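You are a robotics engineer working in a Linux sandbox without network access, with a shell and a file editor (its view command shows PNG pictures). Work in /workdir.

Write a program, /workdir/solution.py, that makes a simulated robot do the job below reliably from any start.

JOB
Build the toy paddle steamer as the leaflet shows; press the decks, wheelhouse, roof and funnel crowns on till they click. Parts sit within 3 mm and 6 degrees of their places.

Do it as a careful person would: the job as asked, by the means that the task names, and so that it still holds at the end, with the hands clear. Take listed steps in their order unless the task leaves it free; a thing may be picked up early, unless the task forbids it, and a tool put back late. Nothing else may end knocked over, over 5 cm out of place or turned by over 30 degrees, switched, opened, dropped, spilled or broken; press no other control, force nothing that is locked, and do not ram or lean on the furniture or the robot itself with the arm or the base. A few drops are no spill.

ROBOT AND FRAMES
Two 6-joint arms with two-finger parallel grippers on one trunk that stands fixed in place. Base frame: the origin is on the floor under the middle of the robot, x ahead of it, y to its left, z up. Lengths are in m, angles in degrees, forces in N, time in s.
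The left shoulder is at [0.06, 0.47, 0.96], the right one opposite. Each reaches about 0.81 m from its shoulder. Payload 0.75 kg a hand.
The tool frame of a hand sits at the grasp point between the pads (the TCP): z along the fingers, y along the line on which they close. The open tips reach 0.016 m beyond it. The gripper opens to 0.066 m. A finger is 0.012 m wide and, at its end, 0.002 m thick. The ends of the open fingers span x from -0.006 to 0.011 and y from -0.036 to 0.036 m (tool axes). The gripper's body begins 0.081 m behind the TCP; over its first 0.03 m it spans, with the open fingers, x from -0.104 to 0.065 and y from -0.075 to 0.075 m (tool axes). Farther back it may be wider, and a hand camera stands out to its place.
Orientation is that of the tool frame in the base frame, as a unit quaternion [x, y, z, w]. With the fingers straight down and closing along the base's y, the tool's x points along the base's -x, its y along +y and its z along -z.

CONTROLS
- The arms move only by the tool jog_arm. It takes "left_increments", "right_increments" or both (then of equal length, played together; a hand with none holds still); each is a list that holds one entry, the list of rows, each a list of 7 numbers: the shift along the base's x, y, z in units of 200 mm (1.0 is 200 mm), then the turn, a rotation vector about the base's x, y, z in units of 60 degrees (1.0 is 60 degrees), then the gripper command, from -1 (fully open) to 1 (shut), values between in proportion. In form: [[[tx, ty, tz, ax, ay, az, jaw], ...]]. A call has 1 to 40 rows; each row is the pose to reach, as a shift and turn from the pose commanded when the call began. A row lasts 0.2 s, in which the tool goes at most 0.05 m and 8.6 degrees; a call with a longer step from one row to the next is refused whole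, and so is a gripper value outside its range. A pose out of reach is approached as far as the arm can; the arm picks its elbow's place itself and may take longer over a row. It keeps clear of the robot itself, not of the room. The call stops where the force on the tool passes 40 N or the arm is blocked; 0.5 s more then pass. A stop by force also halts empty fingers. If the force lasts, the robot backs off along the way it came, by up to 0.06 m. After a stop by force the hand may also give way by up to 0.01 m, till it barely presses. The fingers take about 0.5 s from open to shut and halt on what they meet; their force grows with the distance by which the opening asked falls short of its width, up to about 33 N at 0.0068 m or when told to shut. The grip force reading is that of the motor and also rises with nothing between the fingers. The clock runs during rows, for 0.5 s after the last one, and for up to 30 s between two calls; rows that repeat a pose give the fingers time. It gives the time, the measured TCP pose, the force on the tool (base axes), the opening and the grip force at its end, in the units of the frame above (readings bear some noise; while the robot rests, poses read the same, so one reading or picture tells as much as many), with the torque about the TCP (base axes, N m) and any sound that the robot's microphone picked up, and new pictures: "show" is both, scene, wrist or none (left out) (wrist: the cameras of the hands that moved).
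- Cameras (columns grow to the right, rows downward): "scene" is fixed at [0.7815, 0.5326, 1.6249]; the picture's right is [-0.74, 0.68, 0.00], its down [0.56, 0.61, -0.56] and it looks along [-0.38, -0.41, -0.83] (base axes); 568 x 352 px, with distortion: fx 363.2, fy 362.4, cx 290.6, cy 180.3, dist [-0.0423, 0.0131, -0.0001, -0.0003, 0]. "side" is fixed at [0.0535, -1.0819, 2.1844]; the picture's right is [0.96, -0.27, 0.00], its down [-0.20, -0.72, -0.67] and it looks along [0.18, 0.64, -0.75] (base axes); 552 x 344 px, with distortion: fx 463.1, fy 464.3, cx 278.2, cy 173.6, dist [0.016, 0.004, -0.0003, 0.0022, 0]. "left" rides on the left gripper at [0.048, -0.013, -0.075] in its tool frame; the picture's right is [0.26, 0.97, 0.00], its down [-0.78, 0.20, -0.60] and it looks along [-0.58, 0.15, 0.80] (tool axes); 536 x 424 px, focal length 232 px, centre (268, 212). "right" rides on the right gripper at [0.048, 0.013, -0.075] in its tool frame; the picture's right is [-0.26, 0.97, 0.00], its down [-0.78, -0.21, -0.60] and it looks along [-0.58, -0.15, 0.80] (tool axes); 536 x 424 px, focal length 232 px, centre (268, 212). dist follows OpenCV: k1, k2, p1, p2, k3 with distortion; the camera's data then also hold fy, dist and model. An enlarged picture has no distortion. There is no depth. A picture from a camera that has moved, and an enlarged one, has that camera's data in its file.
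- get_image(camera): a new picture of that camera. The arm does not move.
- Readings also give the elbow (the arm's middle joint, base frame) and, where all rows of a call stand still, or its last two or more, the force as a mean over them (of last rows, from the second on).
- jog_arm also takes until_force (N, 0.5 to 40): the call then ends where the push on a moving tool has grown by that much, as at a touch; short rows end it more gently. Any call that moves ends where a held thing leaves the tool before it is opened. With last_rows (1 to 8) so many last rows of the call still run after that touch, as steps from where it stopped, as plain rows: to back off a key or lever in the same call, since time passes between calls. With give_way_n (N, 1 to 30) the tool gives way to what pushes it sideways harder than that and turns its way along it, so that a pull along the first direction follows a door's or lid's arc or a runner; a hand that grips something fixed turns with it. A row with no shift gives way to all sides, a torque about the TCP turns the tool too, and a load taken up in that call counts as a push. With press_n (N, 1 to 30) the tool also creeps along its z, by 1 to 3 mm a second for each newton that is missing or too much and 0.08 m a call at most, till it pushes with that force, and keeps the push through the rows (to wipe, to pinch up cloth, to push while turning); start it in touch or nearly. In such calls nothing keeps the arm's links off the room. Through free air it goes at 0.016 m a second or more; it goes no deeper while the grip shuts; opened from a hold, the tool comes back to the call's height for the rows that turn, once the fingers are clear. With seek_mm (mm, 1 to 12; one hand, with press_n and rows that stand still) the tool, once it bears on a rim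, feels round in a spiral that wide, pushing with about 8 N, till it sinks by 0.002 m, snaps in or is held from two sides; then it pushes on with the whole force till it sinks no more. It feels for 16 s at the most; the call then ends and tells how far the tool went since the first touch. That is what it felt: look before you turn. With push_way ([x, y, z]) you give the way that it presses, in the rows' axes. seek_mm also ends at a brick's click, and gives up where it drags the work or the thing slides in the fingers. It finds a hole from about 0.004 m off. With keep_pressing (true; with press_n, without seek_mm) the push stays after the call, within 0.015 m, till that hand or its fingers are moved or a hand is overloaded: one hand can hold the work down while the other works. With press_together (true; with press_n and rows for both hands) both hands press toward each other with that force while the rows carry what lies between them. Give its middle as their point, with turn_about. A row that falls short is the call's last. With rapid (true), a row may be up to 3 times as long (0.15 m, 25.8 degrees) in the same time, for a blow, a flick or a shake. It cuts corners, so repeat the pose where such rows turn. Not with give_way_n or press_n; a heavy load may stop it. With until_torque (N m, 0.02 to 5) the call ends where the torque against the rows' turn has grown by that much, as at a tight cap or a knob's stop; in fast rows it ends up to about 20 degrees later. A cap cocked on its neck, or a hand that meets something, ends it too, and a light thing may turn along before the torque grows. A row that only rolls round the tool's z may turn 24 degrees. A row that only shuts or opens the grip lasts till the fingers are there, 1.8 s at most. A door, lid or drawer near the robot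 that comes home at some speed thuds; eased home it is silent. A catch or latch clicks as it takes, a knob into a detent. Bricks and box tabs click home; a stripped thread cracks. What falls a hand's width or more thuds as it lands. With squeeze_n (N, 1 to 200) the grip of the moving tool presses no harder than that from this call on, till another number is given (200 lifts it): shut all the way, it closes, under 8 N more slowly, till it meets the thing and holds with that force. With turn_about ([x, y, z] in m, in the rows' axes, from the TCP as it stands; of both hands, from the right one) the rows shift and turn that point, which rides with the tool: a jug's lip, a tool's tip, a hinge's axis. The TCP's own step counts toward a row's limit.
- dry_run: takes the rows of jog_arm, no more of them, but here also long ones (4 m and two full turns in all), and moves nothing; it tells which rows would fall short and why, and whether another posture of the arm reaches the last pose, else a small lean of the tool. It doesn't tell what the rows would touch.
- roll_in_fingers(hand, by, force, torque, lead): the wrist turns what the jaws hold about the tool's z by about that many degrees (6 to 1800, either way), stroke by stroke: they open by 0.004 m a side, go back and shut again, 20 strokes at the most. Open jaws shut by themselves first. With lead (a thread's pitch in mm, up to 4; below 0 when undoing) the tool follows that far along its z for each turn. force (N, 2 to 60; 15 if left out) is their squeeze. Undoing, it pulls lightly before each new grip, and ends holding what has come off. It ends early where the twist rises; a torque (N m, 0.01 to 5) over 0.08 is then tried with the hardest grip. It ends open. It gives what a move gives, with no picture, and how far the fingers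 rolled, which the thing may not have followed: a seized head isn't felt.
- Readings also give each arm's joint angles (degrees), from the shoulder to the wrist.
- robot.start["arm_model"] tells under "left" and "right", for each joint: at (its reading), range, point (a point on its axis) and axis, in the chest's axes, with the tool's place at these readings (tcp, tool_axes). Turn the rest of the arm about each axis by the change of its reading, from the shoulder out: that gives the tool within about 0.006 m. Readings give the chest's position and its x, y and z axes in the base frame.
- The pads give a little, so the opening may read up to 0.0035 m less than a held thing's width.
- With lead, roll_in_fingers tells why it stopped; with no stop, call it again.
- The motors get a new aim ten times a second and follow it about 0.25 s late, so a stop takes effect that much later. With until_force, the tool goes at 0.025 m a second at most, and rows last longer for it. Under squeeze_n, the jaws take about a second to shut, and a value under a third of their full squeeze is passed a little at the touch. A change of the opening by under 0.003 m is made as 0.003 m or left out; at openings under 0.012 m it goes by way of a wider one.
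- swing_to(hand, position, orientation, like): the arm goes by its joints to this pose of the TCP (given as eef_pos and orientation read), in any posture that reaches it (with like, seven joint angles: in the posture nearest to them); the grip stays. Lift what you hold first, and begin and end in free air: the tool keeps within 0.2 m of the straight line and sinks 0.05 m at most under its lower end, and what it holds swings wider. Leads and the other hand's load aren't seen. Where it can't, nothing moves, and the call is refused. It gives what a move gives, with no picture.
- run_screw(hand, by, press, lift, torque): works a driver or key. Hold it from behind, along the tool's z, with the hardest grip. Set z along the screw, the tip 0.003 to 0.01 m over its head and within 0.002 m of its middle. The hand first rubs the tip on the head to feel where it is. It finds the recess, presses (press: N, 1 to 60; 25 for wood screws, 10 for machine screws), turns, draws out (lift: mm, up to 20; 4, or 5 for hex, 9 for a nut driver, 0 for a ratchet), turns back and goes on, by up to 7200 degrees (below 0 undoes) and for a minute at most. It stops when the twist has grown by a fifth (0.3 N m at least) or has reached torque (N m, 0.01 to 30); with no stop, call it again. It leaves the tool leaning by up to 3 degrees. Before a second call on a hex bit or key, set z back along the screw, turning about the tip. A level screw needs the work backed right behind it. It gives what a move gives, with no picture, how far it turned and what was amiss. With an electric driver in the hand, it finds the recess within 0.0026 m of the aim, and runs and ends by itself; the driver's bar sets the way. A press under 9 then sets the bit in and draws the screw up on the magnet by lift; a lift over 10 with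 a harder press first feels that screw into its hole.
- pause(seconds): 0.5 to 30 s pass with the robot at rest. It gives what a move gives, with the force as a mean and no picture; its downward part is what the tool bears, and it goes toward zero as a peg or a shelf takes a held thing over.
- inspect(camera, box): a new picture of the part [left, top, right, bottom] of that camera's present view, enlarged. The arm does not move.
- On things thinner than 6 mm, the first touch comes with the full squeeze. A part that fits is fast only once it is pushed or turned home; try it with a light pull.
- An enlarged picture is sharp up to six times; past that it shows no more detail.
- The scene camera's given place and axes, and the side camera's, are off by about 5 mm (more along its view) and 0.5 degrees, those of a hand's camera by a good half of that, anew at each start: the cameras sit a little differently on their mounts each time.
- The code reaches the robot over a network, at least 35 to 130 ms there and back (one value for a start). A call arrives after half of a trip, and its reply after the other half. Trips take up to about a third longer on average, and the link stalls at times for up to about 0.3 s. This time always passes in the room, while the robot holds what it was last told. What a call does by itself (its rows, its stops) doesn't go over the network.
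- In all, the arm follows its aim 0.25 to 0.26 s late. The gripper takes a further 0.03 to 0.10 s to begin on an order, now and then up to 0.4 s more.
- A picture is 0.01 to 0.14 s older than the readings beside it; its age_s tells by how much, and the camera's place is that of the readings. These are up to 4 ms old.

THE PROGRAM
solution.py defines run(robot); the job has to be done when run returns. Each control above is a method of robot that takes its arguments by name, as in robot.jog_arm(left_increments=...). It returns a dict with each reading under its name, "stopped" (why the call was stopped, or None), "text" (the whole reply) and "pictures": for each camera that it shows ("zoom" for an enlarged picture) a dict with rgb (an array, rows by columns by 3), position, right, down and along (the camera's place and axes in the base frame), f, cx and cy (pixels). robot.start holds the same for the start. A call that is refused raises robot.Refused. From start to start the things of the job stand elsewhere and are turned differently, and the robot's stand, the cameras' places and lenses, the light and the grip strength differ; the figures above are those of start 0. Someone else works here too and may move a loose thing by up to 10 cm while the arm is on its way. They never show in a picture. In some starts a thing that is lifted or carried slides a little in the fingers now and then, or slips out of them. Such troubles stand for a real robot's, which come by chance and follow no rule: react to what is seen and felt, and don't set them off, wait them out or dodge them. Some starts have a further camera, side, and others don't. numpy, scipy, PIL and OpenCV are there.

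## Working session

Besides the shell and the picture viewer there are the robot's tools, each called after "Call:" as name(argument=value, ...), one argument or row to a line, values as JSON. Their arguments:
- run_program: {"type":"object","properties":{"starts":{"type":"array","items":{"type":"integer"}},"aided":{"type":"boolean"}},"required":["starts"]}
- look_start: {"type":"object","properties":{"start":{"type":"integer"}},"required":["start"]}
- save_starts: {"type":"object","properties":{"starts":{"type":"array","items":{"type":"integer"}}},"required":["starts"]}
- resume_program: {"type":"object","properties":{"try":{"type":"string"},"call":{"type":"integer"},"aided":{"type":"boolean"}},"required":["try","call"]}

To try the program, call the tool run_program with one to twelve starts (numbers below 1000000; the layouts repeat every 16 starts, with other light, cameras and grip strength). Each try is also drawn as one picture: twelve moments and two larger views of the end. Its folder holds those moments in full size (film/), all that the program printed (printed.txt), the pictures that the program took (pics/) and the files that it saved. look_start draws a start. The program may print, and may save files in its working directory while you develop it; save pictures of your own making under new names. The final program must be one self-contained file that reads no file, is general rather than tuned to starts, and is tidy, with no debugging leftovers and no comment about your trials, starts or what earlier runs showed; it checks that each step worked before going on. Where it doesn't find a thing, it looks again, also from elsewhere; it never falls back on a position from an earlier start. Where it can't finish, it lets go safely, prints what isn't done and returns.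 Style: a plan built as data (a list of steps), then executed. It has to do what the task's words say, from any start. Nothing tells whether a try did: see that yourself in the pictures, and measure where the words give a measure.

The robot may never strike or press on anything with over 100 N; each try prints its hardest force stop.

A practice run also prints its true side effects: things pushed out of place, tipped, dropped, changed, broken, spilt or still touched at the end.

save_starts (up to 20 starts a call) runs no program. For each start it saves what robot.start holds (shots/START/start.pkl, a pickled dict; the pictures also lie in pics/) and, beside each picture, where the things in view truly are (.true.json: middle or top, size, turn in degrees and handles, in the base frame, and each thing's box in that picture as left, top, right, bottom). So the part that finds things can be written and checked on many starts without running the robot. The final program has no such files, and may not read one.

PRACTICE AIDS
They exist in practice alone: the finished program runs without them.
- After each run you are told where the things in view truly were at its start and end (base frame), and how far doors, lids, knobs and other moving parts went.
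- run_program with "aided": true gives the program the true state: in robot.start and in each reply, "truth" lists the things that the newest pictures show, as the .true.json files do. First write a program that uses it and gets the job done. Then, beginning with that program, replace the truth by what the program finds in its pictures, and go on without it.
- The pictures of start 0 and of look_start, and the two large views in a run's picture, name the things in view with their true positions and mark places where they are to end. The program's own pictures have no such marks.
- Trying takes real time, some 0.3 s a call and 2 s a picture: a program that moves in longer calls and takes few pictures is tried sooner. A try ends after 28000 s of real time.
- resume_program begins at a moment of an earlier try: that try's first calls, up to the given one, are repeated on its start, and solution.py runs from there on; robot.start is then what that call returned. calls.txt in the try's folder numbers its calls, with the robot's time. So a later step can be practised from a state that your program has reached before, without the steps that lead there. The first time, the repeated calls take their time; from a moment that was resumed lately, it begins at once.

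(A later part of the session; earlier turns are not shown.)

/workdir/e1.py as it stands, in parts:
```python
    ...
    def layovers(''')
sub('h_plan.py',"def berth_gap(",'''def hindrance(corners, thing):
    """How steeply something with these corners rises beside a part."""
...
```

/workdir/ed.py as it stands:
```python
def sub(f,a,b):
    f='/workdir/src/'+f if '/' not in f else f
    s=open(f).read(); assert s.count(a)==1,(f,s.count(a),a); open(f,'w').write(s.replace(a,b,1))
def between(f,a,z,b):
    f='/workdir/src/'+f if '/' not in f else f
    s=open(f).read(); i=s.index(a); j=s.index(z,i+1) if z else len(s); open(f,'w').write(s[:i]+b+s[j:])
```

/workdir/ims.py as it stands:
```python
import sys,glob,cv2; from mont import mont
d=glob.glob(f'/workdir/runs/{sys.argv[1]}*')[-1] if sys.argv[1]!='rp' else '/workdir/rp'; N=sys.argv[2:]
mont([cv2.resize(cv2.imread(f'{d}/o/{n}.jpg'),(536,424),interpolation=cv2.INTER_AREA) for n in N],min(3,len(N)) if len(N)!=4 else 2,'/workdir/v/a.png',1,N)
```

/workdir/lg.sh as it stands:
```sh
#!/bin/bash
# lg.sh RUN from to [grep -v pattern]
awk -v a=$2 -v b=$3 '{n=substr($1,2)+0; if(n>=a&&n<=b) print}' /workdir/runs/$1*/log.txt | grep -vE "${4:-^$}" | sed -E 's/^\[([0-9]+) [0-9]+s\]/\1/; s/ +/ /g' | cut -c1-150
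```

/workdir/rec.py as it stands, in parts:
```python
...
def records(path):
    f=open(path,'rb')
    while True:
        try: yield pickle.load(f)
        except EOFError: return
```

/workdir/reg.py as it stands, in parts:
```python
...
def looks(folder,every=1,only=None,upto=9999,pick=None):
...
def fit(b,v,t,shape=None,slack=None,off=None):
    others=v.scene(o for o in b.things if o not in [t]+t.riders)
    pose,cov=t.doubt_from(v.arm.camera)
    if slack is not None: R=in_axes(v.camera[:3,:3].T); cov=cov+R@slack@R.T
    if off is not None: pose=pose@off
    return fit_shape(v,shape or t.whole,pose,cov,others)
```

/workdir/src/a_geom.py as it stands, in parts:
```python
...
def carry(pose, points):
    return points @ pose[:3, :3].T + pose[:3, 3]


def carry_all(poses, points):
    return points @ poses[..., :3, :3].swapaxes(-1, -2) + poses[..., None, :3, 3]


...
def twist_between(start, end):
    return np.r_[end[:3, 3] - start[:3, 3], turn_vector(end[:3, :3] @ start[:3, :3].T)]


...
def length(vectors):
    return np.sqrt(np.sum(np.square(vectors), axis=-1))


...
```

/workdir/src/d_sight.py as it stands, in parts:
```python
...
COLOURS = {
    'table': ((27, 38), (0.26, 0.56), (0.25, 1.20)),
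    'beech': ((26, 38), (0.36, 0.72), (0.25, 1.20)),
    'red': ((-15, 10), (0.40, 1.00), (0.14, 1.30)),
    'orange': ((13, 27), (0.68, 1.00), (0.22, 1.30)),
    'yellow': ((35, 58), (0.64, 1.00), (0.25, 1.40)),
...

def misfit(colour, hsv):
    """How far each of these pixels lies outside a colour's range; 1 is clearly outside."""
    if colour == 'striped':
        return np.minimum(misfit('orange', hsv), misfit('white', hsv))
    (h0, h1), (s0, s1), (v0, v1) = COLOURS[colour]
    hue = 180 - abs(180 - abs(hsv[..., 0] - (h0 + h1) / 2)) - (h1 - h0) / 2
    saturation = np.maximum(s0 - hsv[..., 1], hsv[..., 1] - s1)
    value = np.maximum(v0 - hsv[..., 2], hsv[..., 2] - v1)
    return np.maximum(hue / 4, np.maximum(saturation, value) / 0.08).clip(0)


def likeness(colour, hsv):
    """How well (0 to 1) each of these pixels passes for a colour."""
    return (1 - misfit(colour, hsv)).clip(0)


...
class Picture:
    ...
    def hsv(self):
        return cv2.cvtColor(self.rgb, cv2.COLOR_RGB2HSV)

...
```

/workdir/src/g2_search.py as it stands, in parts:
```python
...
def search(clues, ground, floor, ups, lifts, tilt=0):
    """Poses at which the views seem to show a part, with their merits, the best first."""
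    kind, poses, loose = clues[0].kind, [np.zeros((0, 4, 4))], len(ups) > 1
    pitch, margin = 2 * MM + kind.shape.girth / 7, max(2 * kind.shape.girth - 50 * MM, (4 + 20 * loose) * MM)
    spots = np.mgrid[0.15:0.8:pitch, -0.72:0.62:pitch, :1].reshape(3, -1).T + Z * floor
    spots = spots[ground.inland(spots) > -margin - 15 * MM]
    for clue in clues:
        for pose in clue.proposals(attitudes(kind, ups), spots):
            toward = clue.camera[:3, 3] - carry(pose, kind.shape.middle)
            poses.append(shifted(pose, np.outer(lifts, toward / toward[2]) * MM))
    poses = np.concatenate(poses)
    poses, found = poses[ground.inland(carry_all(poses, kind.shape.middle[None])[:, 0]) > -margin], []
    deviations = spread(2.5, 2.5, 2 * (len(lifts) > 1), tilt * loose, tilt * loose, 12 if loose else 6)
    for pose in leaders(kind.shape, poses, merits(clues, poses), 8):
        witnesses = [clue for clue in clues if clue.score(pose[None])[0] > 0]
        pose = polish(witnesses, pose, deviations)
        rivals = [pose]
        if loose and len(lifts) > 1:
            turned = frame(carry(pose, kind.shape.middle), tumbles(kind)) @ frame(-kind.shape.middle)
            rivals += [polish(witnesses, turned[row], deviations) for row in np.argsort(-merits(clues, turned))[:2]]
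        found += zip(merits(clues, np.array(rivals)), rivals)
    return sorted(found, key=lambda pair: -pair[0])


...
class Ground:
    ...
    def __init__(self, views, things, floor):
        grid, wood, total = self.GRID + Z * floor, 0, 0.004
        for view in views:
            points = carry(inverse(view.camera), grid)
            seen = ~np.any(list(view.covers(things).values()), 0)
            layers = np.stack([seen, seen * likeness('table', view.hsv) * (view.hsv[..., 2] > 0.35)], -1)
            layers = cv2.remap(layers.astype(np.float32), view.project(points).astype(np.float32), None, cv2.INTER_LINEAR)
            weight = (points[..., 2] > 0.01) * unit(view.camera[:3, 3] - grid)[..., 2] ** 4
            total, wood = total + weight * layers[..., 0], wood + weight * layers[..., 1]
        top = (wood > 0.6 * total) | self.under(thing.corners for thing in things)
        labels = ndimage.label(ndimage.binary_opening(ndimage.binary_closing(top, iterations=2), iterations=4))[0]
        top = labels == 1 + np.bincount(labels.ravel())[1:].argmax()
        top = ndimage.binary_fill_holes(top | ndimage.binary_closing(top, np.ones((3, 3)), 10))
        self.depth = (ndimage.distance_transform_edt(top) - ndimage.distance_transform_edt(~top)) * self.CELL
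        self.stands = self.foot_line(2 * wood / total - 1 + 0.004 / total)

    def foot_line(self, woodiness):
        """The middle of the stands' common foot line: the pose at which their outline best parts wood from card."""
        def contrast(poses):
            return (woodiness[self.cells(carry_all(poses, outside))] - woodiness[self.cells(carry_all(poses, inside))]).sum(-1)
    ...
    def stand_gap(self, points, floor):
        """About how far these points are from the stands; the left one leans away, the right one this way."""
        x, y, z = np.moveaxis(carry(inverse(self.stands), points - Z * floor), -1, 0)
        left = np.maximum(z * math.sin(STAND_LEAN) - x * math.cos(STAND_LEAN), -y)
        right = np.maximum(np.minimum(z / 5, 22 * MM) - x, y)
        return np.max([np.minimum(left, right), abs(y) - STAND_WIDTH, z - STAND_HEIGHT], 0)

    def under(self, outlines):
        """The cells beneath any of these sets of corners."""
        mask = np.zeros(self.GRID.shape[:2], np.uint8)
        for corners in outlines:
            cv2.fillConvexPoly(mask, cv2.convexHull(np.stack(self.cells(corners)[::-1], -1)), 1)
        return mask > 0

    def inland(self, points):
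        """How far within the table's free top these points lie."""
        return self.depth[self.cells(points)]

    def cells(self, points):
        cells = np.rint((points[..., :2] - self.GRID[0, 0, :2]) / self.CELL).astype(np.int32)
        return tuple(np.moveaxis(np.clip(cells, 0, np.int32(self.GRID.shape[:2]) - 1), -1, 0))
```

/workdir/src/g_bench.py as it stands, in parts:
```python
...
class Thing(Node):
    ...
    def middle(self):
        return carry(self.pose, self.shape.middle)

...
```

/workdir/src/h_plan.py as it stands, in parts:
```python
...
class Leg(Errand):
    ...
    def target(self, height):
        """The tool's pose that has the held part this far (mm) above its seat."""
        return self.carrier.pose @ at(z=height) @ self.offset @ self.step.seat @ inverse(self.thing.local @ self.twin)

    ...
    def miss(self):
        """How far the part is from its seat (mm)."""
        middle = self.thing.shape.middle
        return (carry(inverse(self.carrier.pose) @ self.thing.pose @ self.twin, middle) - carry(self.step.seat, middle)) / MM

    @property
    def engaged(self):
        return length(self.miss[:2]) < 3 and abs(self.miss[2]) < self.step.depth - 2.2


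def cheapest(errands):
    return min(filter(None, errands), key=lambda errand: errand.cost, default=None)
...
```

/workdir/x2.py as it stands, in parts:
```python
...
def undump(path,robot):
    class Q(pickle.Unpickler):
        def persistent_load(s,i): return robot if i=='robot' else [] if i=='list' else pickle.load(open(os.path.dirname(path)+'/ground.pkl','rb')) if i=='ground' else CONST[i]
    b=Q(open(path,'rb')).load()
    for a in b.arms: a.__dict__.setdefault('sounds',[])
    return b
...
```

```bash
cd /workdir && python - <<'E'
from ed import *
sub('g2_search.py',"""        self.depth = (ndimage.distance_transform_edt(top) - ndimage.distance_transform_edt(~top)) * self.CELL
        self.stands = self.foot_line(2 * wood / total - 1 + 0.004 / total)
""","""        self.stands = self.foot_line(2 * wood / total - 1 + 0.004 / total)
        spanned = top | self.under([self.GRID[top]]) & (self.stand_gap(self.GRID, 0) > 10 * MM)
        self.depth = (ndimage.distance_transform_edt(top) - ndimage.distance_transform_edt(~top)) * self.CELL
        self.beyond = ndimage.distance_transform_edt(~spanned) * self.CELL
""")
sub('g2_search.py',"""    def cells(self, points):
        cells = np.rint(""",'''    def offshore(self, points):
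        """How far off the table these points lie, counting in the patches of it that glare hides."""
        return self.beyond[self.cells(points)]

    def cells(self, points):
        cells = np.rint(''')
sub('g2_search.py',"spots[ground.inland(spots) > -margin - 15 * MM]","spots[ground.offshore(spots) < margin + 15 * MM]")
sub('g2_search.py',"poses[ground.inland(carry_all(poses, kind.shape.middle[None])[:, 0]) > -margin]","poses[ground.offshore(carry_all(poses, kind.shape.middle[None])[:, 0]) < margin]")
sub('./x2.py',"    for a in b.arms: a.__dict__.setdefault('sounds',[])","    b.ground.__dict__.setdefault('beyond',(-b.ground.depth).clip(0))\n    for a in b.arms: a.__dict__.setdefault('sounds',[])")
E
python det2.py 053_start52 053_start46 2>&1 | cut -c1-300; ./lg.sh 053_start47 195 302 "approach|adopt|GONE"
```

```text
053_start46 missing []  [645. -48.] hull~ 0.78/0.78 hull~ 0.79/0.78 hull~ 0.77/0.78 ballast~ 0.86/0.83 flag~ 0.86/0.89
053_start52 missing []  [ 675. -154.] hull~ 0.80/0.82 hull~ 0.79/0.82 hull~ 0.79/0.82 paddle wheel~ 0.85/0.88 life ring 0.67/0.58 wheelhouse~ 0.85/0.86 flag 0.57/0.58 flag 0.46/0.58 flag 0.47/0.58 flag 0.53/0.58 flag 0.48/0.58 flag 0.40/0.64 flag 0.55/0.58 flag~ 0.56/0.58 flag~ 0.56/0.58 flag~ 0.56/
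195 push 3 [ 0.1 0.3 -0. ] F [-0.8, 1.8, 5.5] 
198 look hull 0.78 d0.1/0.2; motor 1.00 d0.9/0.5
198 PLACED motor motor [0.5 0. 0.8] [-0.3 -0.4 0.1]
198 LEG ballast -> ballast right cost 14.6 tilt 0/0 skew 0 pinch [ 0. 0. 11.] spare [16. 16.] [ 0.56 -0.57] [ 0.38 -0.06] real 396 cpu 87 rss 731
200 look ballast 0.97 d0.6/0.1
202 look ballast 0.96 d0.4/0.0
210 look ballast 0.90 d0.2/0.0
211 grip 17.1 18.0
213 look ballast 0.75 d0.1/0.3
213 inhand [ 0.5 0.1 0.3 -0.2 0.2 -0. ]
215 look hull 0.77 d0.7/0.1; ballast 0.92 d1.2/0.2
217 JUMP hull 0.85>0.78
217 look hull 0.85 d3.2/0.1; ballast 0.99 d0.4/0.2
219 look hull 0.73 d0.2/0.1; ballast 0.92 d0.1/0.1
224 mouth [ 1.2 0.2 10.1]
226 look hull 0.77 d0.1/0.1; ballast 0.98 d0.1/0.5
226 down 6.6 [ 0.9 -0.2 7.1] F [0.8, 0.0, 4.9] 
228 JUMP hull 0.76>0.73
228 look hull 0.76 d1.0/0.1; ballast 0.99 d0.4/1.9
228 down 3.0 [ 1.7 -0.5 6. ] F [0.0, -1.0, 3.8] 
229 push 8 [ 1.5 -0.8 5.4] F [0.6, -0.4, 2.8] 
232 look hull 0.86 d0.4/0.4; ballast 1.00 d3.9/6.8
232 PLACED ballast ballast [-0. -0.2 3.7] [ 1.3 -6.6 -0.1]
232 MISHAP the ballast is not in its seat
252 hunt []
252 LEG ballast -> ballast right cost 16.7 tilt 7/0 skew 0 pinch [ 0. 0. 11.] spare [10. 16.] [ 0.37 -0.06] [ 0.37 -0.06] real 443 cpu 89 rss 731
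254 look hull 0.82 d0.4/0.0; ballast 0.99 d0.7/0.5
256 JUMP ballast 1.00>0.98
256 look hull 0.83 d0.3/0.0; ballast 1.00 d0.5/0.9
260 JUMP ballast 0.99>0.95
260 look hull 0.77 d0.3/0.0; ballast 0.99 d0.2/0.2
261 grip 17.1 18.0
266 look hull 0.28 d1.3/0.1; ballast 0.94 d0.3/1.0
266 down 3.0 [ 2.3 -4. 7.7] F [-1.9, -1.3, 2.9] 
267 push 8 [ 2.5 -4. 7.6] F [-1.4, 0.3, 2.7] 
268 push 13 [ 2.5 -4. 7.6] F [0.4, 0.9, 7.9] 
270 look ballast 0.99 d0.0/0.1
270 inhand [-0.9 -0.2 0.5 0.6 -0.3 -0.7]
272 look hull 0.10 d0.6/0.1; ballast 0.82 d0.1/0.2
274 look hull 0.21 d0.7/0.1; ballast 0.83 d0.3/0.3
274 MISHAP the hull is not where it was
276 look ballast 0.89 d0.1/0.0
276 inhand [-1. -0.3 0.8 0.9 -0.2 -0.7]
302 hunt []
302 LEG pillar -> rack left cost 18.8 tilt 30/30 skew 0 pinch [ 0. -0. 23.] spare [10. 16.] [ 0.48 -0.02] [0.35 0.3 ] real 560 cpu 105 rss 731
```

```bash
cd /workdir && python ims.py 053_start47 217 228 232 260 266 272; grep -E "LEG|MISHAP" runs/053_start47/log.txt | awk '{n=substr($1,2)+0; if(n<=520) print}' | sed -E 's/ +/ /g; s/real.*//; s/pinch.*spare//' | cut -c1-120 | head -30
```

```text
[67 48s] LEG wheelhouse -> table right cost 6.3 tilt 5/5 skew 0  [16. 16.] [ 0.41 -0.16] [ 0.37 -0.22] 
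[89 101s] LEG paddle wheel -> table right cost 7.3 tilt 3/2 skew 0  [16. 16.] [ 0.38 -0.06] [ 0.45 -0.63] 
[111 127s] LEG ballast -> table right cost 8.5 tilt 10/10 skew 0  [16. 16.] [0.39 0.02] [ 0.56 -0.58] 
[138 159s] LEG hull -> hull right cost 6.5 tilt 10/10 skew 0  [16. 16.] [ 0.48 -0.04] [ 0.41 -0.05] 
[161 188s] LEG motor -> motor right cost 13.7 tilt 10/10 skew 0  [16. 10.] [0.33 0.09] [ 0.44 -0.11] 
[198 230s] LEG ballast -> ballast right cost 14.6 tilt 0/0 skew 0  [16. 16.] [ 0.56 -0.57] [ 0.38 -0.06] 
[232 269s] MISHAP the ballast is not in its seat
[252 280s] LEG ballast -> ballast right cost 16.7 tilt 7/0 skew 0  [10. 16.] [ 0.37 -0.06] [ 0.37 -0.06] 
[274 334s] MISHAP the hull is not where it was
[302 363s] LEG pillar -> rack left cost 18.8 tilt 30/30 skew 0  [10. 16.] [ 0.48 -0.02] [0.35 0.3 ] 
[311 388s] MISHAP the pillar is not where it was
[328 403s] LEG pillar -> rack left cost 20.7 tilt 30/30 skew 0  [10. 16.] [ 0.48 -0.02] [0.36 0.25] 
[341 421s] MISHAP the pillar is not where it was
[358 435s] LEG pillar -> rack left cost 21.5 tilt 35/35 skew 0  [16. 16.] [ 0.48 -0.01] [0.35 0.3 ] 
[374 455s] MISHAP the pillar has shifted in the fingers
[405 482s] LEG pillar -> rack left cost 20.4 tilt 35/35 skew 0  [16. 16.] [ 0.48 -0.01] [0.36 0.25] 
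[418 499s] MISHAP the pillar is not where it was
[435 514s] LEG pillar -> table right cost 21.6 tilt 10/10 skew 0  [16. 16.] [ 0.48 -0.02] [ 0.45 -0.18] 
[459 538s] LEG ballast -> ballast right cost 23.7 tilt 0/0 skew 0  [10. 10.] [ 0.36 -0.06] [ 0.37 -0.06] 
[487 567s] LEG main deck -> table left cost 20.0 tilt 5/5 skew 0  [16. 16.] [0.55 0.24] [0.36 0.05] 
[512 600s] LEG main deck -> main deck right cost 8.2 tilt 5/5 skew 0  [16. 10.] [0.37 0.05] [ 0.33 -0.07] 
```

View /workdir/v/a.png

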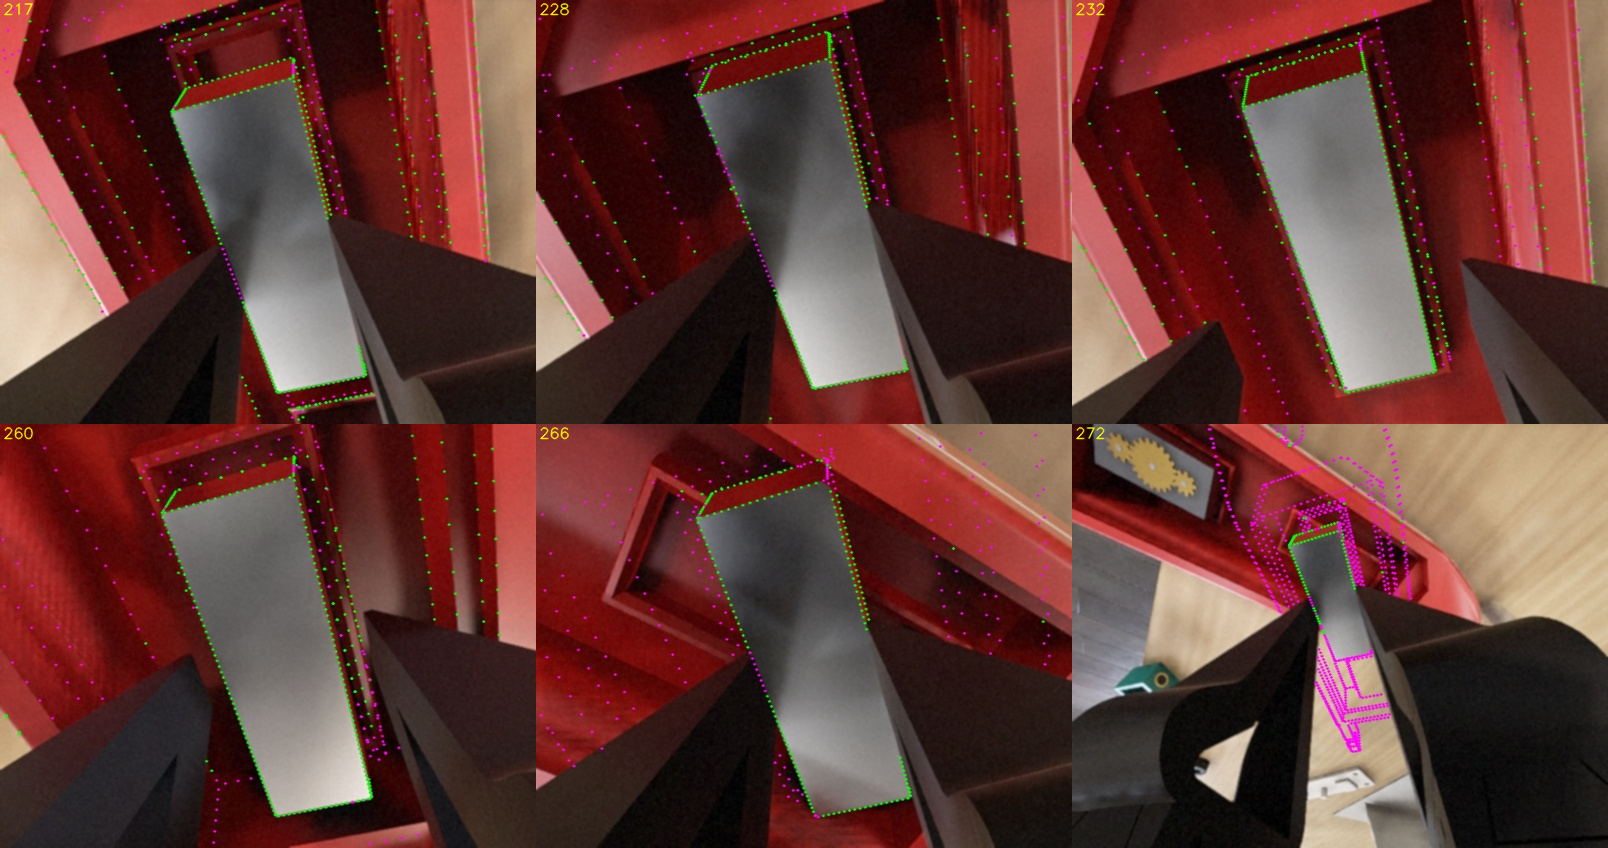

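```bash
cd /workdir && python - <<'E'
from x2 import *
for n,(name,kw,out) in enumerate(itertools.islice(records('runs/053_start47/rec.pkl'),267)):
    if n>=261 and 'right_joint angles' in out: print(n,out['right_joint angles'])
E
./lg.sh 053_start47 302 435 "adopt|GONE" | cut -c1-100 | head -70; python ims.py 053_start47 305 311 330 341 371 374
```

```text
261 [51.7, 46.2, 0.0, 74.7, 4.2, 59.3, -90.0]
262 [52.3, 44.7, 0.0, 77.6, 3.1, 55.3, -43.6]
263 [53.0, 44.1, 0.0, 79.0, 0.2, 53.6, 4.3]
264 [54.0, 44.5, 0.0, 76.9, -3.0, 55.8, 52.9]
265 [54.4, 46.2, 0.0, 73.8, -3.9, 59.6, 96.0]
302 hunt []
302 LEG pillar -> rack left cost 18.8 tilt 30/30 skew 0 pinch [ 0. -0. 23.] spare [10. 16.] [ 0.48 -
305 look pillar 0.99 d1.0/0.3
306 approach 24 2 [ 1.1 -0. 2.7] 
307 look pillar 0.91 d0.2/0.1
308 approach 18 2 [-0.1 -0.4 2.3] 
309 approach 0 2 [1.1 0.1 3.3] 
310 approach 0 0.7 [0.4 0.1 0.2] 
311 look pillar 0.51 d0.2/0.1
311 MISHAP the pillar is not where it was
328 hunt []
328 LEG pillar -> rack left cost 20.7 tilt 30/30 skew 0 pinch [ 0. 0. 23.] spare [10. 16.] [ 0.48 -0
331 look pillar 0.99 d0.7/0.1
332 approach 24 2 [1.9 0.3 3.5] 
333 approach 24 0.7 [-0.1 -0.9 -0.6] 
334 look pillar 0.88 d0.3/0.1
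335 approach 18 2 [0.8 0.6 3.2] 
336 approach 18 0.7 [-0.5 0.7 -1.2] 
337 approach 0 2 [-0.5 -0.2 1.9] 
338 approach 0 0.7 [ 0.8 -0.9 0.9] 
339 approach 0 0 [-1.6 0.8 -1.3] 
340 approach 0 0 [ 0.3 -0.6 0.8] 
341 look pillar 0.47 d0.2/0.1
341 MISHAP the pillar is not where it was
358 hunt []
358 LEG pillar -> rack left cost 21.5 tilt 35/35 skew 0 pinch [ 0. 0. 23.] spare [16. 16.] [ 0.48 -0
361 look pillar 0.99 d0.6/0.5
362 approach 24 2 [ 0.5 -0. 3.2] 
363 approach 24 0.7 [ 0.2 -0.2 0.1] 
364 look pillar 0.84 d0.5/0.1
365 approach 18 2 [-1.6 0.8 -0.5] 
366 approach 18 0.7 [-0.9 0.8 -1. ] 
367 approach 0 2 [-0.3 -0.7 3.1] 
368 approach 0 0.7 [ 1.8 -0.4 2.5] 
369 approach 0 0 [ 0.3 -0.4 0.3] 
370 look pillar 0.59 d0.5/0.1
371 grip 10.6 12.2
373 look pillar 0.56 d0.3/0.4
374 look pillar 0.57 d0.3/0.3
374 MISHAP the pillar has shifted in the fingers
376 look pillar 0.59 d0.3/0.5
376 inhand [-0.1 -0.3 0.2 -0.4 -0.3 0.1]
378 approach 11 2 [-0.5 -0.2 4.1] 
379 approach 11 0.7 [1.2 0.2 2.5] 
380 look pillar 0.48 d0.1/0.4
381 look pillar 0.49 d0.1/0.2
405 hunt []
405 LEG pillar -> rack left cost 20.4 tilt 35/35 skew 0 pinch [ 0. 0. 23.] spare [16. 16.] [ 0.48 -0
408 look pillar 0.93 d0.4/0.1
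409 approach 24 2 [ 0.4 -0.6 3.2] 
410 approach 24 0.7 [ 0. -0.6 1.3] 
411 JUMP pillar 0.85>0.84
411 look pillar 0.85 d0.5/4.4
412 approach 18 2 [-1.4 -0.3 -1.1] 
413 approach 0 2 [0.7 1. 2.6] 
414 approach 0 0.7 [-0.3 0.8 0.3] 
415 approach 0 0 [-1.4 -0.7 -1.2] 
416 approach 0 0 [ 2.1 -0.7 4.3] 
417 approach 0 0 [0.6 0.3 0.4] 
418 look pillar 0.54 d0.2/0.2
418 MISHAP the pillar is not where it was
435 hunt []
435 LEG pillar -> table right cost 21.6 tilt 10/10 skew 0 pinch [-0. 0. 23.] spare [16. 16.] [ 0.48 [ WARN:0@0.017] global loadsave.cpp:275 findDecoder imread_('/workdir/runs/053_start47/o/330.jpg'): can't open/read file: check file path/integrity
Traceback (most recent call last):
  File "/workdir/ims.py", line 3, in <module>
    mont([cv2.resize(cv2.imread(f'{d}/o/{n}.jpg'),(536,424),interpolation=cv2.INTER_AREA) for n in N],min(3,len(N)) if len(N)!=4 else 2,'/workdir/v/a.png',1,N)
          ~~~~~~~~~~^^^^^^^^^^^^^^^^^^^^^^^^^^^^^^^^^^^^^^^^^^^^^^^^^^^^^^^^^^^^^^^^^^^^^
cv2.error: OpenCV(4.12.0) /io/opencv/modules/imgproc/src/resize.cpp:4208: error: (-215:Assertion failed) !ssize.empty() in function 'resize'
```

```bash
cd /workdir && python ims.py 053_start47 311 374 380; sed -n 135,270p src/d_sight.py
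```

```text
        rows = rows[cast(placed, unit(points[rows]))[0] > length(points[rows]) - 1.3 * MM * grazing[rows]]
        points, step, count = points[rows], step[rows], len(rows)
        pixels = picture.project(points)
        tangent = unit(picture.project(points + step * 0.1 * MM) - pixels)
        across = tangent[:, ::-1] * (1, -1)
        gap = np.maximum(0.4 * MM * picture.focal / points[:, 2:], 1.3)
        sides = picture.rays(np.array([pixels - gap * across, pixels + gap * across]))
        depth, owner, colour, normal = (
            values.reshape(2, count, *values.shape[1:]) for values in cast(placed, sides.reshape(-1, 3)))
        facing = np.where(owner == 0, abs(np.sum(normal * sides, -1)), 1)
        depth = (np.minimum(depth, 9) - length(points)) * np.minimum(3 * facing, 1)
        colour = shaded(colour, normal, picture.up)
        slack = (1.5 * MM + 4 * gap[:, 0] * points[:, 2] / picture.focal) * grazing[rows]
        rim = (colour[0] != colour[1]) | (owner[0] != owner[1])
        crease = (np.sum(normal[0] * normal[1], -1) < 0.8) | (abs(depth[0] - depth[1]) > slack)
        own = ((owner == 0) & (abs(depth) < 1.5 * slack)).any(0)
        covered = ((owner > 0) & (depth < -slack)).any(0)
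        keep = (rim | crease) & own & ~covered
        self.which, self.along = which[rows][keep], along[rows][keep]
        self.local, self.pixels, self.across = local[rows][keep], pixels[keep], across[keep]
        self.colours, self.glancing = colour[:, keep], facing[:, keep] < 0.18
        self.contrast = self.colours[0] != self.colours[1]

    def evidence(self, picture, reach):
        """For each point, how much each offset across the edge looks like that edge.

        Gives the scores (zero but at gradient peaks) and the offsets' sub-pixel places.
        """
        steps = np.arange(-reach - 3, reach + 4)
        grid = self.pixels[:, None] + steps[:, None] * self.across[:, None]
        along = (self.across[:, ::-1] * (1, -1))[:, None]
        rgb = (picture.sample(grid - along) + picture.sample(grid + along)) / 2
        slope = length(rgb[:, 2:] - rgb[:, :-2])
        before, here, after = slope[:, 1:-3], slope[:, 2:-2], slope[:, 3:-1]
        peak = (here >= before) & (here > after)
        place = steps[3:-3] + np.where(peak, (after - before) / (4 * here - 2 * (before + after) + 1e-9), 0)
        hsv = cv2.cvtColor(rgb, cv2.COLOR_RGB2HSV)
        misfits = np.zeros((2,) + rgb.shape[:2])
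        for colour in set(self.colours.ravel()):
            for side, chosen in enumerate(self.colours == colour):
                misfits[side, chosen] = misfit(colour, hsv[chosen])
        own = np.minimum([misfits[0, :, :-6], misfits[1, :, 6:]], [misfits[0, :, 1:-5], misfits[1, :, 5:-1]])
        beyond = np.stack([misfits[0, :, 6:], misfits[1, :, :-6]])
        distinct = (beyond - own).clip(0, 1) * (1 - own / 6)
        like = np.where(self.contrast[:, None], np.maximum(1 - own, distinct), 1 - own / 3).clip(0)
        like = np.maximum(like, 0.7 * self.glancing[..., None])
        like = np.where((self.colours == 'table')[..., None], np.maximum(like, 0.7 * beyond[::-1].clip(0, 1)), like)
        fitting = np.prod(0.15 + 0.85 * like, 0)
        strength = here ** 2 / (here ** 2 + 0.045 ** 2)
        return peak * strength * fitting * np.where(self.contrast, 1, 0.6)[:, None], place

    def offsets(self, picture, pose):
        """The points' offsets across their edges at this pose, and the rates by twist."""
        points = carry(pose, self.local)
        offset = np.sum((picture.project(points) - self.pixels) * self.across, 1)
        depth = points[:, 2:]
        rate = np.c_[self.across, -np.sum(self.across * points[:, :2] / depth, 1)] * picture.focal / depth
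        return offset, np.c_[rate, np.cross(points - pose[:3, 3], rate)]


@dataclass
class Fit:
    pose: np.ndarray            # in the camera's frame
    information: np.ndarray     # what the edges tell about a twist of that pose
    pull: np.ndarray            # and which way they pull it
    quality: float              # the share of the outline that was found
    closeness: float            # the share that it matches exactly
    outline: Outline


DRAWS = np.random.default_rng(0).standard_normal((5, 400, 6))


def root(covariance):
    values, vectors = np.linalg.eigh(covariance)
    return vectors * np.sqrt(np.maximum(values, 1e-14))


def best_draw(score, rates, start):
    """The whitened twist near `start` under which the outline meets most evidence."""
    reach = score.shape[1] // 2
    rows = np.arange(0, len(score), 1 + len(score) // 200)
    score, rates = score[rows], rates[rows]
    steps = np.arange(-reach, reach + 1)
    best, mean, scatter = start, start, np.eye(6) * 1.2
    for draws in DRAWS:
        blur = max(1.0, 0.35 * np.median(length(rates @ scatter)))
        kernel = np.exp(-0.5 * ((steps[:, None] - steps) / blur) ** 2)
        soft = np.pad((score ** 3 @ kernel ** 3) ** (1 / 3), ((0, 0), (1, 1)))
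        tries = np.vstack([best, mean + draws @ scatter.T])
        columns = np.clip(np.rint((tries - start) @ rates.T).astype(int) + reach + 1, 0, 2 * reach + 2)
        merit = soft[np.arange(len(rows)), columns].mean(1) - 0.004 * np.sum(tries ** 2, 1)
        elite = tries[np.argsort(-merit)[:20]]
        best, mean = elite[0], elite[:8].mean(0)
        scatter = root((elite - mean).T @ (elite - mean) / len(elite) + 0.03 * scatter @ scatter.T)
    return best


def damped(score, misses, tolerance):
    """The edges' scores, lowered the more the farther they lie from where they should."""
    return score / (1 + (misses / tolerance[:, None]) ** 2 / 2) ** 2


def fit_shape(picture, shape, pose, covariance, others):
    """Fit a shape to the picture's edges, from a pose known to within `covariance`."""
    scale = root(covariance)
    state = np.zeros(6)
    for coarse in (True, True, False):
        outline = Outline(picture, shape, nudged(pose, scale @ state), others)
        if len(outline.local) < 12:
            return None
        rates = outline.offsets(picture, nudged(pose, scale @ state))[1] @ scale
        doubt = np.percentile(length(rates), 80)
        score, place = outline.evidence(picture, int(np.clip(3 * doubt + 4, 6, 60)) if coarse else 6)
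        if coarse:
            state = best_draw(score, rates, state)
        sharp, lenient = np.hypot(0.35, np.outer((0.12, 0.3), MM * picture.focal / carry(pose, outline.local)[:, 2]))
        rows = np.arange(len(score))
        for width in (4, 3, 2, 1.5, 1.5):
            offset, rates = outline.offsets(picture, nudged(pose, scale @ state))
            misses = place - offset[:, None]
            merits = damped(score, misses, width * sharp)
            miss, merit = misses[rows, merits.argmax(1)], merits.max(1)
            weight = merit / sharp ** 2 / (1 + merit.sum() / 30)
            information, pull = rates.T @ (rates * weight[:, None]), rates.T @ (weight * miss)
            change = np.linalg.solve(scale.T @ information @ scale + np.eye(6), scale.T @ pull - state)
            state = state + change
        if np.percentile(abs(offset), 90) < 2.5:
            break
    outline.merit, outline.miss = merit, miss  # DEV
    shares = np.minimum([damped(score, misses, 1.5 * lenient).max(1) / 0.3, merit / 0.4], 1)
    quality, closeness = np.average(shares, 1, np.where(outline.contrast, 1, 0.3))
    return Fit(nudged(pose, scale @ state), information, pull - information @ scale @ change, quality, closeness, outline)
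```

View /workdir/v/a.png

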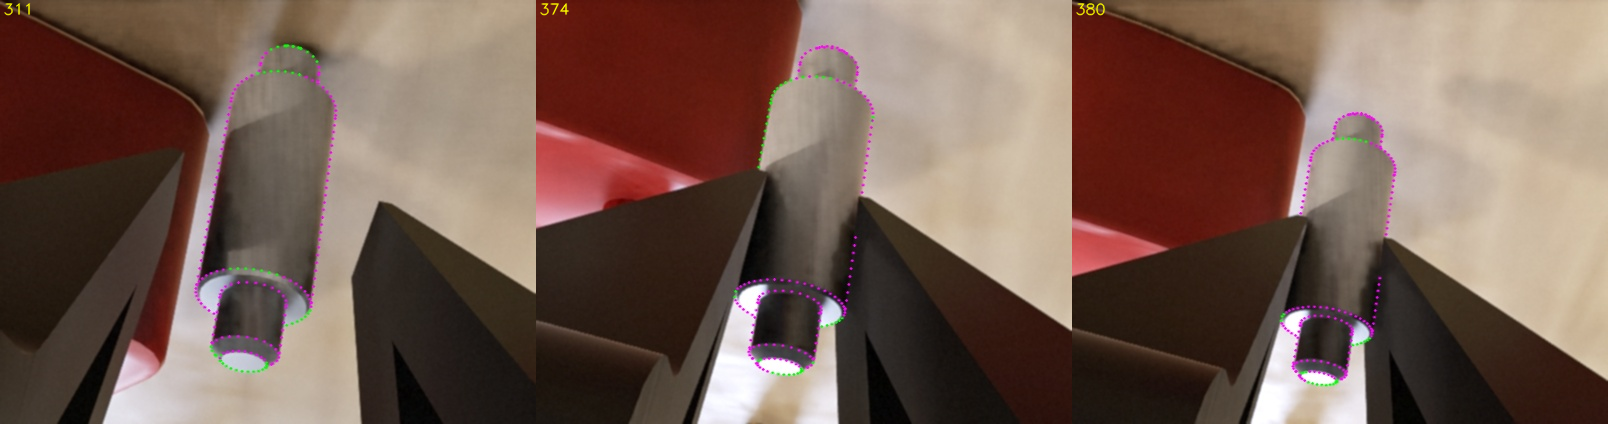

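```bash
cd /workdir && python - <<'E'
from ed import *
sub('h_plan.py','''    def engaged(self):
        return length(self.miss[:2]) < 3 and abs(self.miss[2]) < self.step.depth - 2.2
''','''    def engaged(self):
        """Whether the part is already in the mouth of its seat and need hardly be turned."""
        askew = length(twist_between(self.arm.tool.pose, self.target(0))[3:]) > 4 * DEG
        return length(self.miss[:2]) < 3 and abs(self.miss[2]) < self.step.depth - 2.2 and not askew
''')
E
cat reg.py; grep -B1 -h -E "MISHAP.*(not where|shifted)" runs/0[45]*/log.txt | grep -v "^--" | paste - - | sed -E 's/\[[0-9]+ [0-9]+s\]//g; s/ +/ /g; s/d[0-9.]+\/[0-9.]+//g; s/MISHAP the//; s/is not where it was//' | cut -c1-90 | paste - - | head -40
```

```text
"""Iterate over logged looks: (folder, n, builder, view, [things])."""
from x2 import *
import re,glob,x2
_g={}
def undump2(path):
    d=os.path.dirname(path)
    if d not in _g: _g[d]=pickle.load(open(d+'/ground.pkl','rb'))
    class Q(pickle.Unpickler):
        def persistent_load(s,i): return None if i=='robot' else [] if i=='list' else _g[d] if i=='ground' else CONST[i]
    b=Q(open(path,'rb')).load(); b.note=lambda *a:None; return b
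def looks(folder,every=1,only=None,upto=9999,pick=None):
    L={int(m[1]):[re.match(r'(.*?) (\d\.\d\d)',w.strip()).groups() for w in m[2].split(';')] for m in re.finditer(r'\[(\d+) \d+s\]   look (.+)',open(f'runs/{folder}/log.txt').read())}
    L={n:w for n,w in L.items() if not only or any(k in only for k,_ in w)}; L={n:L[n] for n in list(L)[::every]}
    for n,(name,kw,out) in enumerate(records(f'runs/{folder}/rec.pkl')):
        if n>upto: return
        if n in L and (pick is None or n in pick):
            b=undump2(f'runs/{folder}/s/{n}.pkl'); arm=[a for a in b.arms if a.side==kw['camera']][0]
            v=View(out['pictures'].get('zoom') or out['pictures'][arm.side],b.wood[arm],arm)
            T=[min(b.of_kind(KIND[k]),key=lambda t:length(t.middle-carry(arm.tool.pose,PINCH))) for k,_ in L[n] if not only or k in only]
            yield n,b,v,T
KIND={k.name:k for k in CONST if isinstance(k,Kind)}
def fit(b,v,t,shape=None,slack=None,off=None):
    others=v.scene(o for o in b.things if o not in [t]+t.riders)
    pose,cov=t.doubt_from(v.arm.camera)
    if slack is not None: R=in_axes(v.camera[:3,:3].T); cov=cov+R@slack@R.T
    if off is not None: pose=pose@off
    return fit_shape(v,shape or t.whole,pose,cov,others)
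 look ballast 0.03 	  ballast 	 look flag 0.13 	  flag 
 look flag 0.49 	  flag 	 look paddle wheel 0.01 	  paddle wheel 
 look hull 0.07 	  hull 	 look motor 0.07 	  motor 
 look flag 0.29 	  flag 	 look crown 0.02 	  crown 
 look flag 0.23 	  flag 	 look saloon 0.02 	  saloon 
 look upper deck 0.07 	  upper deck 	 look hull 0.93 	  life ring has shifted in the fingers
 look hull 0.21 ; ballast 0.83 	  hull 	 look pillar 0.51 	  pillar 
 look pillar 0.47 	  pillar 	 look pillar 0.57 	  pillar has shifted in the fingers
 look pillar 0.54 	  pillar 	 look pillar 0.06 	  pillar 
 look pillar 0.13 	  pillar 	 look pillar 0.48 	  pillar 
 look flag 0.58 	  flag 	
```

```bash
cd /workdir && python - <<'E'
from ed import *
sub('d_sight.py','''def misfit(colour, hsv):
    """How far each of these pixels lies outside a colour's range; 1 is clearly outside."""
    if colour == 'striped':
        return np.minimum(misfit('orange', hsv), misfit('white', hsv))''','''def misfit(colour, hsv, shade=np.inf):
    """How far each of these pixels lies outside a colour's range; 1 is clearly outside.

    Being too dark counts for no more than `shade`.
    """
    if colour == 'striped':
        return np.minimum(misfit('orange', hsv, shade), misfit('white', hsv, shade))''')
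sub('d_sight.py',"value = np.maximum(v0 - hsv[..., 2], hsv[..., 2] - v1)","value = np.maximum(np.minimum(v0 - hsv[..., 2], 0.08 * shade), hsv[..., 2] - v1)")
sub('d_sight.py',"misfits[side, chosen] = misfit(colour, hsv[chosen])","misfits[side, chosen] = misfit(colour, hsv[chosen], SHADE.get(colour, np.inf))\n                if colour == 'table': misfits[side, chosen] = np.minimum(misfits[side, chosen], GLARE[0] + misfit('white', hsv[chosen]))")
sub('d_sight.py',"def likeness(","SHADE, GLARE = {}, [np.inf]\n\n\ndef likeness(")
E
cat > t63.py <<'E'
from reg import *
import d_sight as D, multiprocessing as mp, collections
VAR=[({},np.inf),({'pale':.4},np.inf),({'pale':.4},.5),({c:.5 for c in COLOURS},.5)]
def one(a):
    f,kw=a; out=[]; rng=np.random.default_rng(0)
    for n,b,v,T in looks(f,**kw):
        t=T[-1]; a=rng.uniform(0,6.3); u=np.array([np.cos(a),np.sin(a)])
        row=[]
        for sh,gl in VAR:
            D.SHADE.clear(); D.SHADE.update(sh); D.GLARE[0]=gl
            F=[fit(b,v,t),fit(b,v,t,off=at(*u*4),slack=SHOVE),fit(b,v,t,off=at(*u*(t.shape.radius/MM*.6+22)),slack=SHOVE)]
            e=lambda x:length(carry(x.pose,t.shape.middle)-carry(F[0].pose,t.shape.middle))/MM
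            row.append([F[0].quality if F[0] else np.nan, e(F[1]) if F[0] and F[1] else np.nan, F[2].quality if F[0] and F[2] and e(F[2])>6 else np.nan])
        out.append((t.kind.name,row,f,n))
    return out
if __name__=='__main__':
    J=[('053_start47',dict(pick=[311,341,370,373,374,380,381,418]))]+[(f,dict(every=5)) for f in '053_start47 053_start46 053_start53 052_start138 052_start57 049_start156 049_start146 049_start141'.split()]
    R=mp.Pool(2).map(one,J,1); print(np.array([r[1] for r in R[0]])[:,:,0].T.round(2)); R=sum(R[1:],[])
    for name,sel in (('pillar',lambda k:k=='pillar'),('other',lambda k:k!='pillar')):
        A=np.array([r[1] for r in R if sel(r[0])]); print(name,len(A))
        for i in range(len(VAR)): print('  true',np.nanpercentile(A[:,i,0],[0,3,10,50]).round(2),'relock>1mm',(A[:,i,1]>1).sum(),'>2',(A[:,i,1]>2).sum(),'absent',np.nanpercentile(A[:,i,2],[50,90,97,100]).round(2))
E
time python t63.py
```

```text
[[0.51 0.47 0.59 0.56 0.57 0.48 0.49 0.54]
 [0.62 0.59 0.67 0.68 0.69 0.6  0.61 0.62]
 [0.81 0.81 0.91 0.93 0.93 0.96 0.96 0.79]
 [0.8  0.8  0.91 0.92 0.93 0.96 0.95 0.79]]
pillar 60
  true [0.54 0.59 0.78 0.94] relock>1mm 1 >2 0 absent [0.28 0.44 0.6  0.65]
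  true [0.62 0.69 0.89 0.97] relock>1mm 0 >2 0 absent [0.28 0.45 0.6  0.65]
  true [0.76 0.84 0.89 0.97] relock>1mm 0 >2 0 absent [0.31 0.56 0.6  0.65]
  true [0.79 0.84 0.89 0.97] relock>1mm 0 >2 0 absent [0.31 0.56 0.6  0.65]
other 291
  true [0.59 0.77 0.81 0.94] relock>1mm 17 >2 14 absent [0.24 0.52 0.59 0.67]
  true [0.59 0.77 0.81 0.94] relock>1mm 17 >2 14 absent [0.24 0.52 0.59 0.67]
  true [0.59 0.77 0.81 0.94] relock>1mm 14 >2 11 absent [0.24 0.52 0.6  0.67]
  true [0.59 0.77 0.82 0.94] relock>1mm 14 >2 10 absent [0.24 0.51 0.6  0.69]
real	1m4.503s
user	2m1.465s
sys	0m2.838s
```

```bash
cd /workdir && python - <<'E'
from ed import *
sub('d_sight.py',"SHADE, GLARE = {}, [np.inf]\n\n\ndef likeness(","def likeness(")
sub('d_sight.py',"misfit(colour, hsv[chosen], SHADE.get(colour, np.inf))\n                if colour == 'table': misfits[side, chosen] = np.minimum(misfits[side, chosen], GLARE[0] + misfit('white', hsv[chosen]))","misfit(colour, hsv[chosen], 0.5)")
between('d_sight.py','def misfit(','def likeness(','''def misfit(colour, hsv, bad_light=np.inf):
    """How far each of these pixels lies outside a colour's range; 1 is clearly outside.

    What shade, or glare on the table, could explain counts for no more than `bad_light`.
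    """
    if colour == 'striped':
        return np.minimum(misfit('orange', hsv, bad_light), misfit('white', hsv, bad_light))
    (h0, h1), (s0, s1), (v0, v1) = COLOURS[colour]
    hue = 180 - abs(180 - abs(hsv[..., 0] - (h0 + h1) / 2)) - (h1 - h0) / 2
    saturation = np.maximum(s0 - hsv[..., 1], hsv[..., 1] - s1)
    value = np.maximum(np.minimum(v0 - hsv[..., 2], 0.08 * bad_light), hsv[..., 2] - v1)
    total = np.maximum(hue / 4, np.maximum(saturation, value) / 0.08).clip(0)
    if colour == 'table' and bad_light < 1:
        return np.minimum(total, bad_light + misfit('white', hsv))
    return total


''')
sub('./reg.py',"b.note=lambda *a:None; return b","b.note=lambda *a:None; b.ground.__dict__.setdefault('beyond',(-b.ground.depth).clip(0)); return b")
E
sed -n 28,52p src/d_sight.py | tail -8; cat hunts.py; time python det2.py 044 045 049 052 053 2>&1 | sed -E 's/(hull|paddle wheel|wheelhouse|ballast|saloon|motor|main deck|upper deck|funnel|crown|roof|mast|flag)~ [0-9.]+\/[0-9.]+//g; s/ +/ /g' | cut -c1-170
```

```text
def likeness(colour, hsv):
    """How well (0 to 1) each of these pixels passes for a colour."""
    return (1 - misfit(colour, hsv)).clip(0)


def shaded(colours, normals, up):
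"""Replay a recorded hunt: load(folder, n) -> builder (astray thing removed), views."""
from reg import *
from mont import mont
def load(folder,n):
    log=open(f'runs/{folder}/log.txt').read(); end=min(int(m[1]) for m in re.finditer(r'\[(\d+) \d+s\] hunt',log) if int(m[1])>n)
    kind=KIND[[m[2] for m in re.finditer(r'\[(\d+) \d+s\] LEG (?:TOW )?(.*?) (->|left|right)',log) if int(m[1])<n][-1]]
    k=max(int(f[:-4]) for f in os.listdir(f'runs/{folder}/s') if f[0].isdigit() and int(f[:-4])<=n); b=undump2(f'runs/{folder}/s/{k}.pkl'); b.astray=[]
    t=b.way_back.thing; near=t.middle; b.things.remove(t); views=[]; pend=[]
    for i,(name,kw,out) in enumerate(records(f'runs/{folder}/rec.pkl')):
        if i>end: break
        if i<k: continue
        if name=='jog_arm': b.arms['right_increments' in kw].read(out)
        elif i>n:
            pend=[out['pictures'][kw['camera']]] if name=='get_image' else pend+[(kw['box'],out['pictures']['zoom'])]
            if len(pend)==3 and kw['box']==[248,0,516,212]:
                arm=b.arms[kw['camera']=='right']; views.append(View(sharpened(pend[0],pend[1:]),b.wood[arm],arm))
    for a in b.arms: a.load=None
    return b,views,kind
def crops(b,views,t,count=4,P=None):
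    ims=[]; P=t.middle if P is None else P
    for v in sorted(views,key=lambda v:length(v.camera[:3,3]-P)):
        c=v.project(carry(inverse(v.camera),P))
        if not v.shows(c): continue
        r=int(max(2.2*t.shape.radius,.03)*v.focal/length(v.camera[:3,3]-P)); z=100/r
        im=cv2.resize(cv2.getRectSubPix((v.rgb[...,::-1].clip(0,1)*255).astype(np.uint8),(2*r,2*r),tuple(c)),(200,200))
        o=Outline(v,t.shape,inverse(v.camera)@t.pose,v.scene(o for o in b.things if o is not t))
        for p in (o.pixels-c+r)*z: cv2.circle(im,tuple(p.astype(int).tolist()),1,(255,0,255),-1)
        ims.append(im)
    return (ims+[np.zeros((200,200,3),np.uint8)]*count)[:count]
def one(a):
    f,n=a.split(':'); f=os.path.basename(glob.glob(f'runs/{f}')[0]); b,views,kind=load(f,int(n)); N=[]; b.note=lambda *a:N.append(a); t0=time.time()
    b.review(views,.7); t=b.things[-1]
    print(a,kind.name,len(views),'views %.0fs'%(time.time()-t0),'missing' if b.missing else (t.middle.round(3),t.pose[2,:3].round(2)),[(x[3][6:],x[4][:3]) for x in N if x[0]=='adopt' and len(x[4]) and np.mean(x[4][:3])>.55][-3:],[x[1] for x in N if x[0]=='GONE'],flush=True)
    return crops(b,views,t)
if __name__=='__main__':
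    import multiprocessing as mp
    mont(sum(mp.Pool(2).map(one,sys.argv[1:]),[]),8,'v/a.png')
045_start22 missing [] [616. -46.] 
044_start16 missing [] [662. 92.] upper deck 0.68/0.58 
044_start26 missing [] [ 690. -175.] upper deck 0.61/0.58 life ring 0.31/0.58 life ring 0.65/0.58 saloon 0.61/0.58
044_start17 missing [] [ 594. -146.] 
052_start27 missing [] [674. -39.] paddle wheel 0.42/0.58 life ring~ 0.75/0.74
045_start18 missing [] [634. -23.] 
044_start30 missing [] [646. -48.] upper deck 0.68/0.58 life ring 0.27/0.58 life ring 0.28/0.58 
045_start19 missing [] [ 628. -150.] upper deck 0.65/0.58 
052_start49 missing [] [ 587. -150.] 
044_start31 missing [] [624. -27.] 
052_start40 missing [] [629. -52.] main deck 0.67/0.58 crown 0.67/0.58
053_start52 missing [] [ 674. -152.] life ring 0.67/0.58 flag 0.56/0.58 
053_start53 missing [] [ 625. -142.] life ring 0.67/0.58 
053_start46 missing [] [645. -48.] life ring 0.67/0.58 
045_start55 missing [] [605. 33.] life ring 0.67/0.58
053_start47 missing [] [623. -27.] 
049_start128 missing [] [662. 98.] upper deck 0.66/0.58 funnel 0.68/0.58 crown 0.62/0.58
052_start57 missing [] [615. 52.] upper deck 0.64/0.58 life ring~ 0.70/0.71 wheelhouse 0.60/0.58 flag 0.43/0.58 flag 0.41/0.58 flag 0.32/0.58 flag 0.40/0.59 flag 0.43/0.6
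052_start138 missing [] [ 688. -177.] upper deck 0.64/0.58 life ring 0.66/0.58
045_start64 missing [] [657. 92.] 
049_start141 missing [] ['boat hull', 'clockwork motor', 'paddle wheel', 'deck pillar', 'deck pillar', 'deck pillar', 'deck pillar', 'boat funnel', 'boat mast', 'boat fla
053_start67 missing [] [ 621. -154.] 
049_start146 missing [] [634. -19.] main deck 0.64/0.58 
049_start100 missing [] ['boat hull', 'ballast bar', 'clockwork motor', 'paddle wheel', 'deck pillar', 'deck pillar', 'deck pillar', 'deck pillar', 'boat funnel', 'boat f
049_start156 missing [] [652. 25.] 
real	4m32.806s
user	8m16.712s
sys	0m21.892s
```

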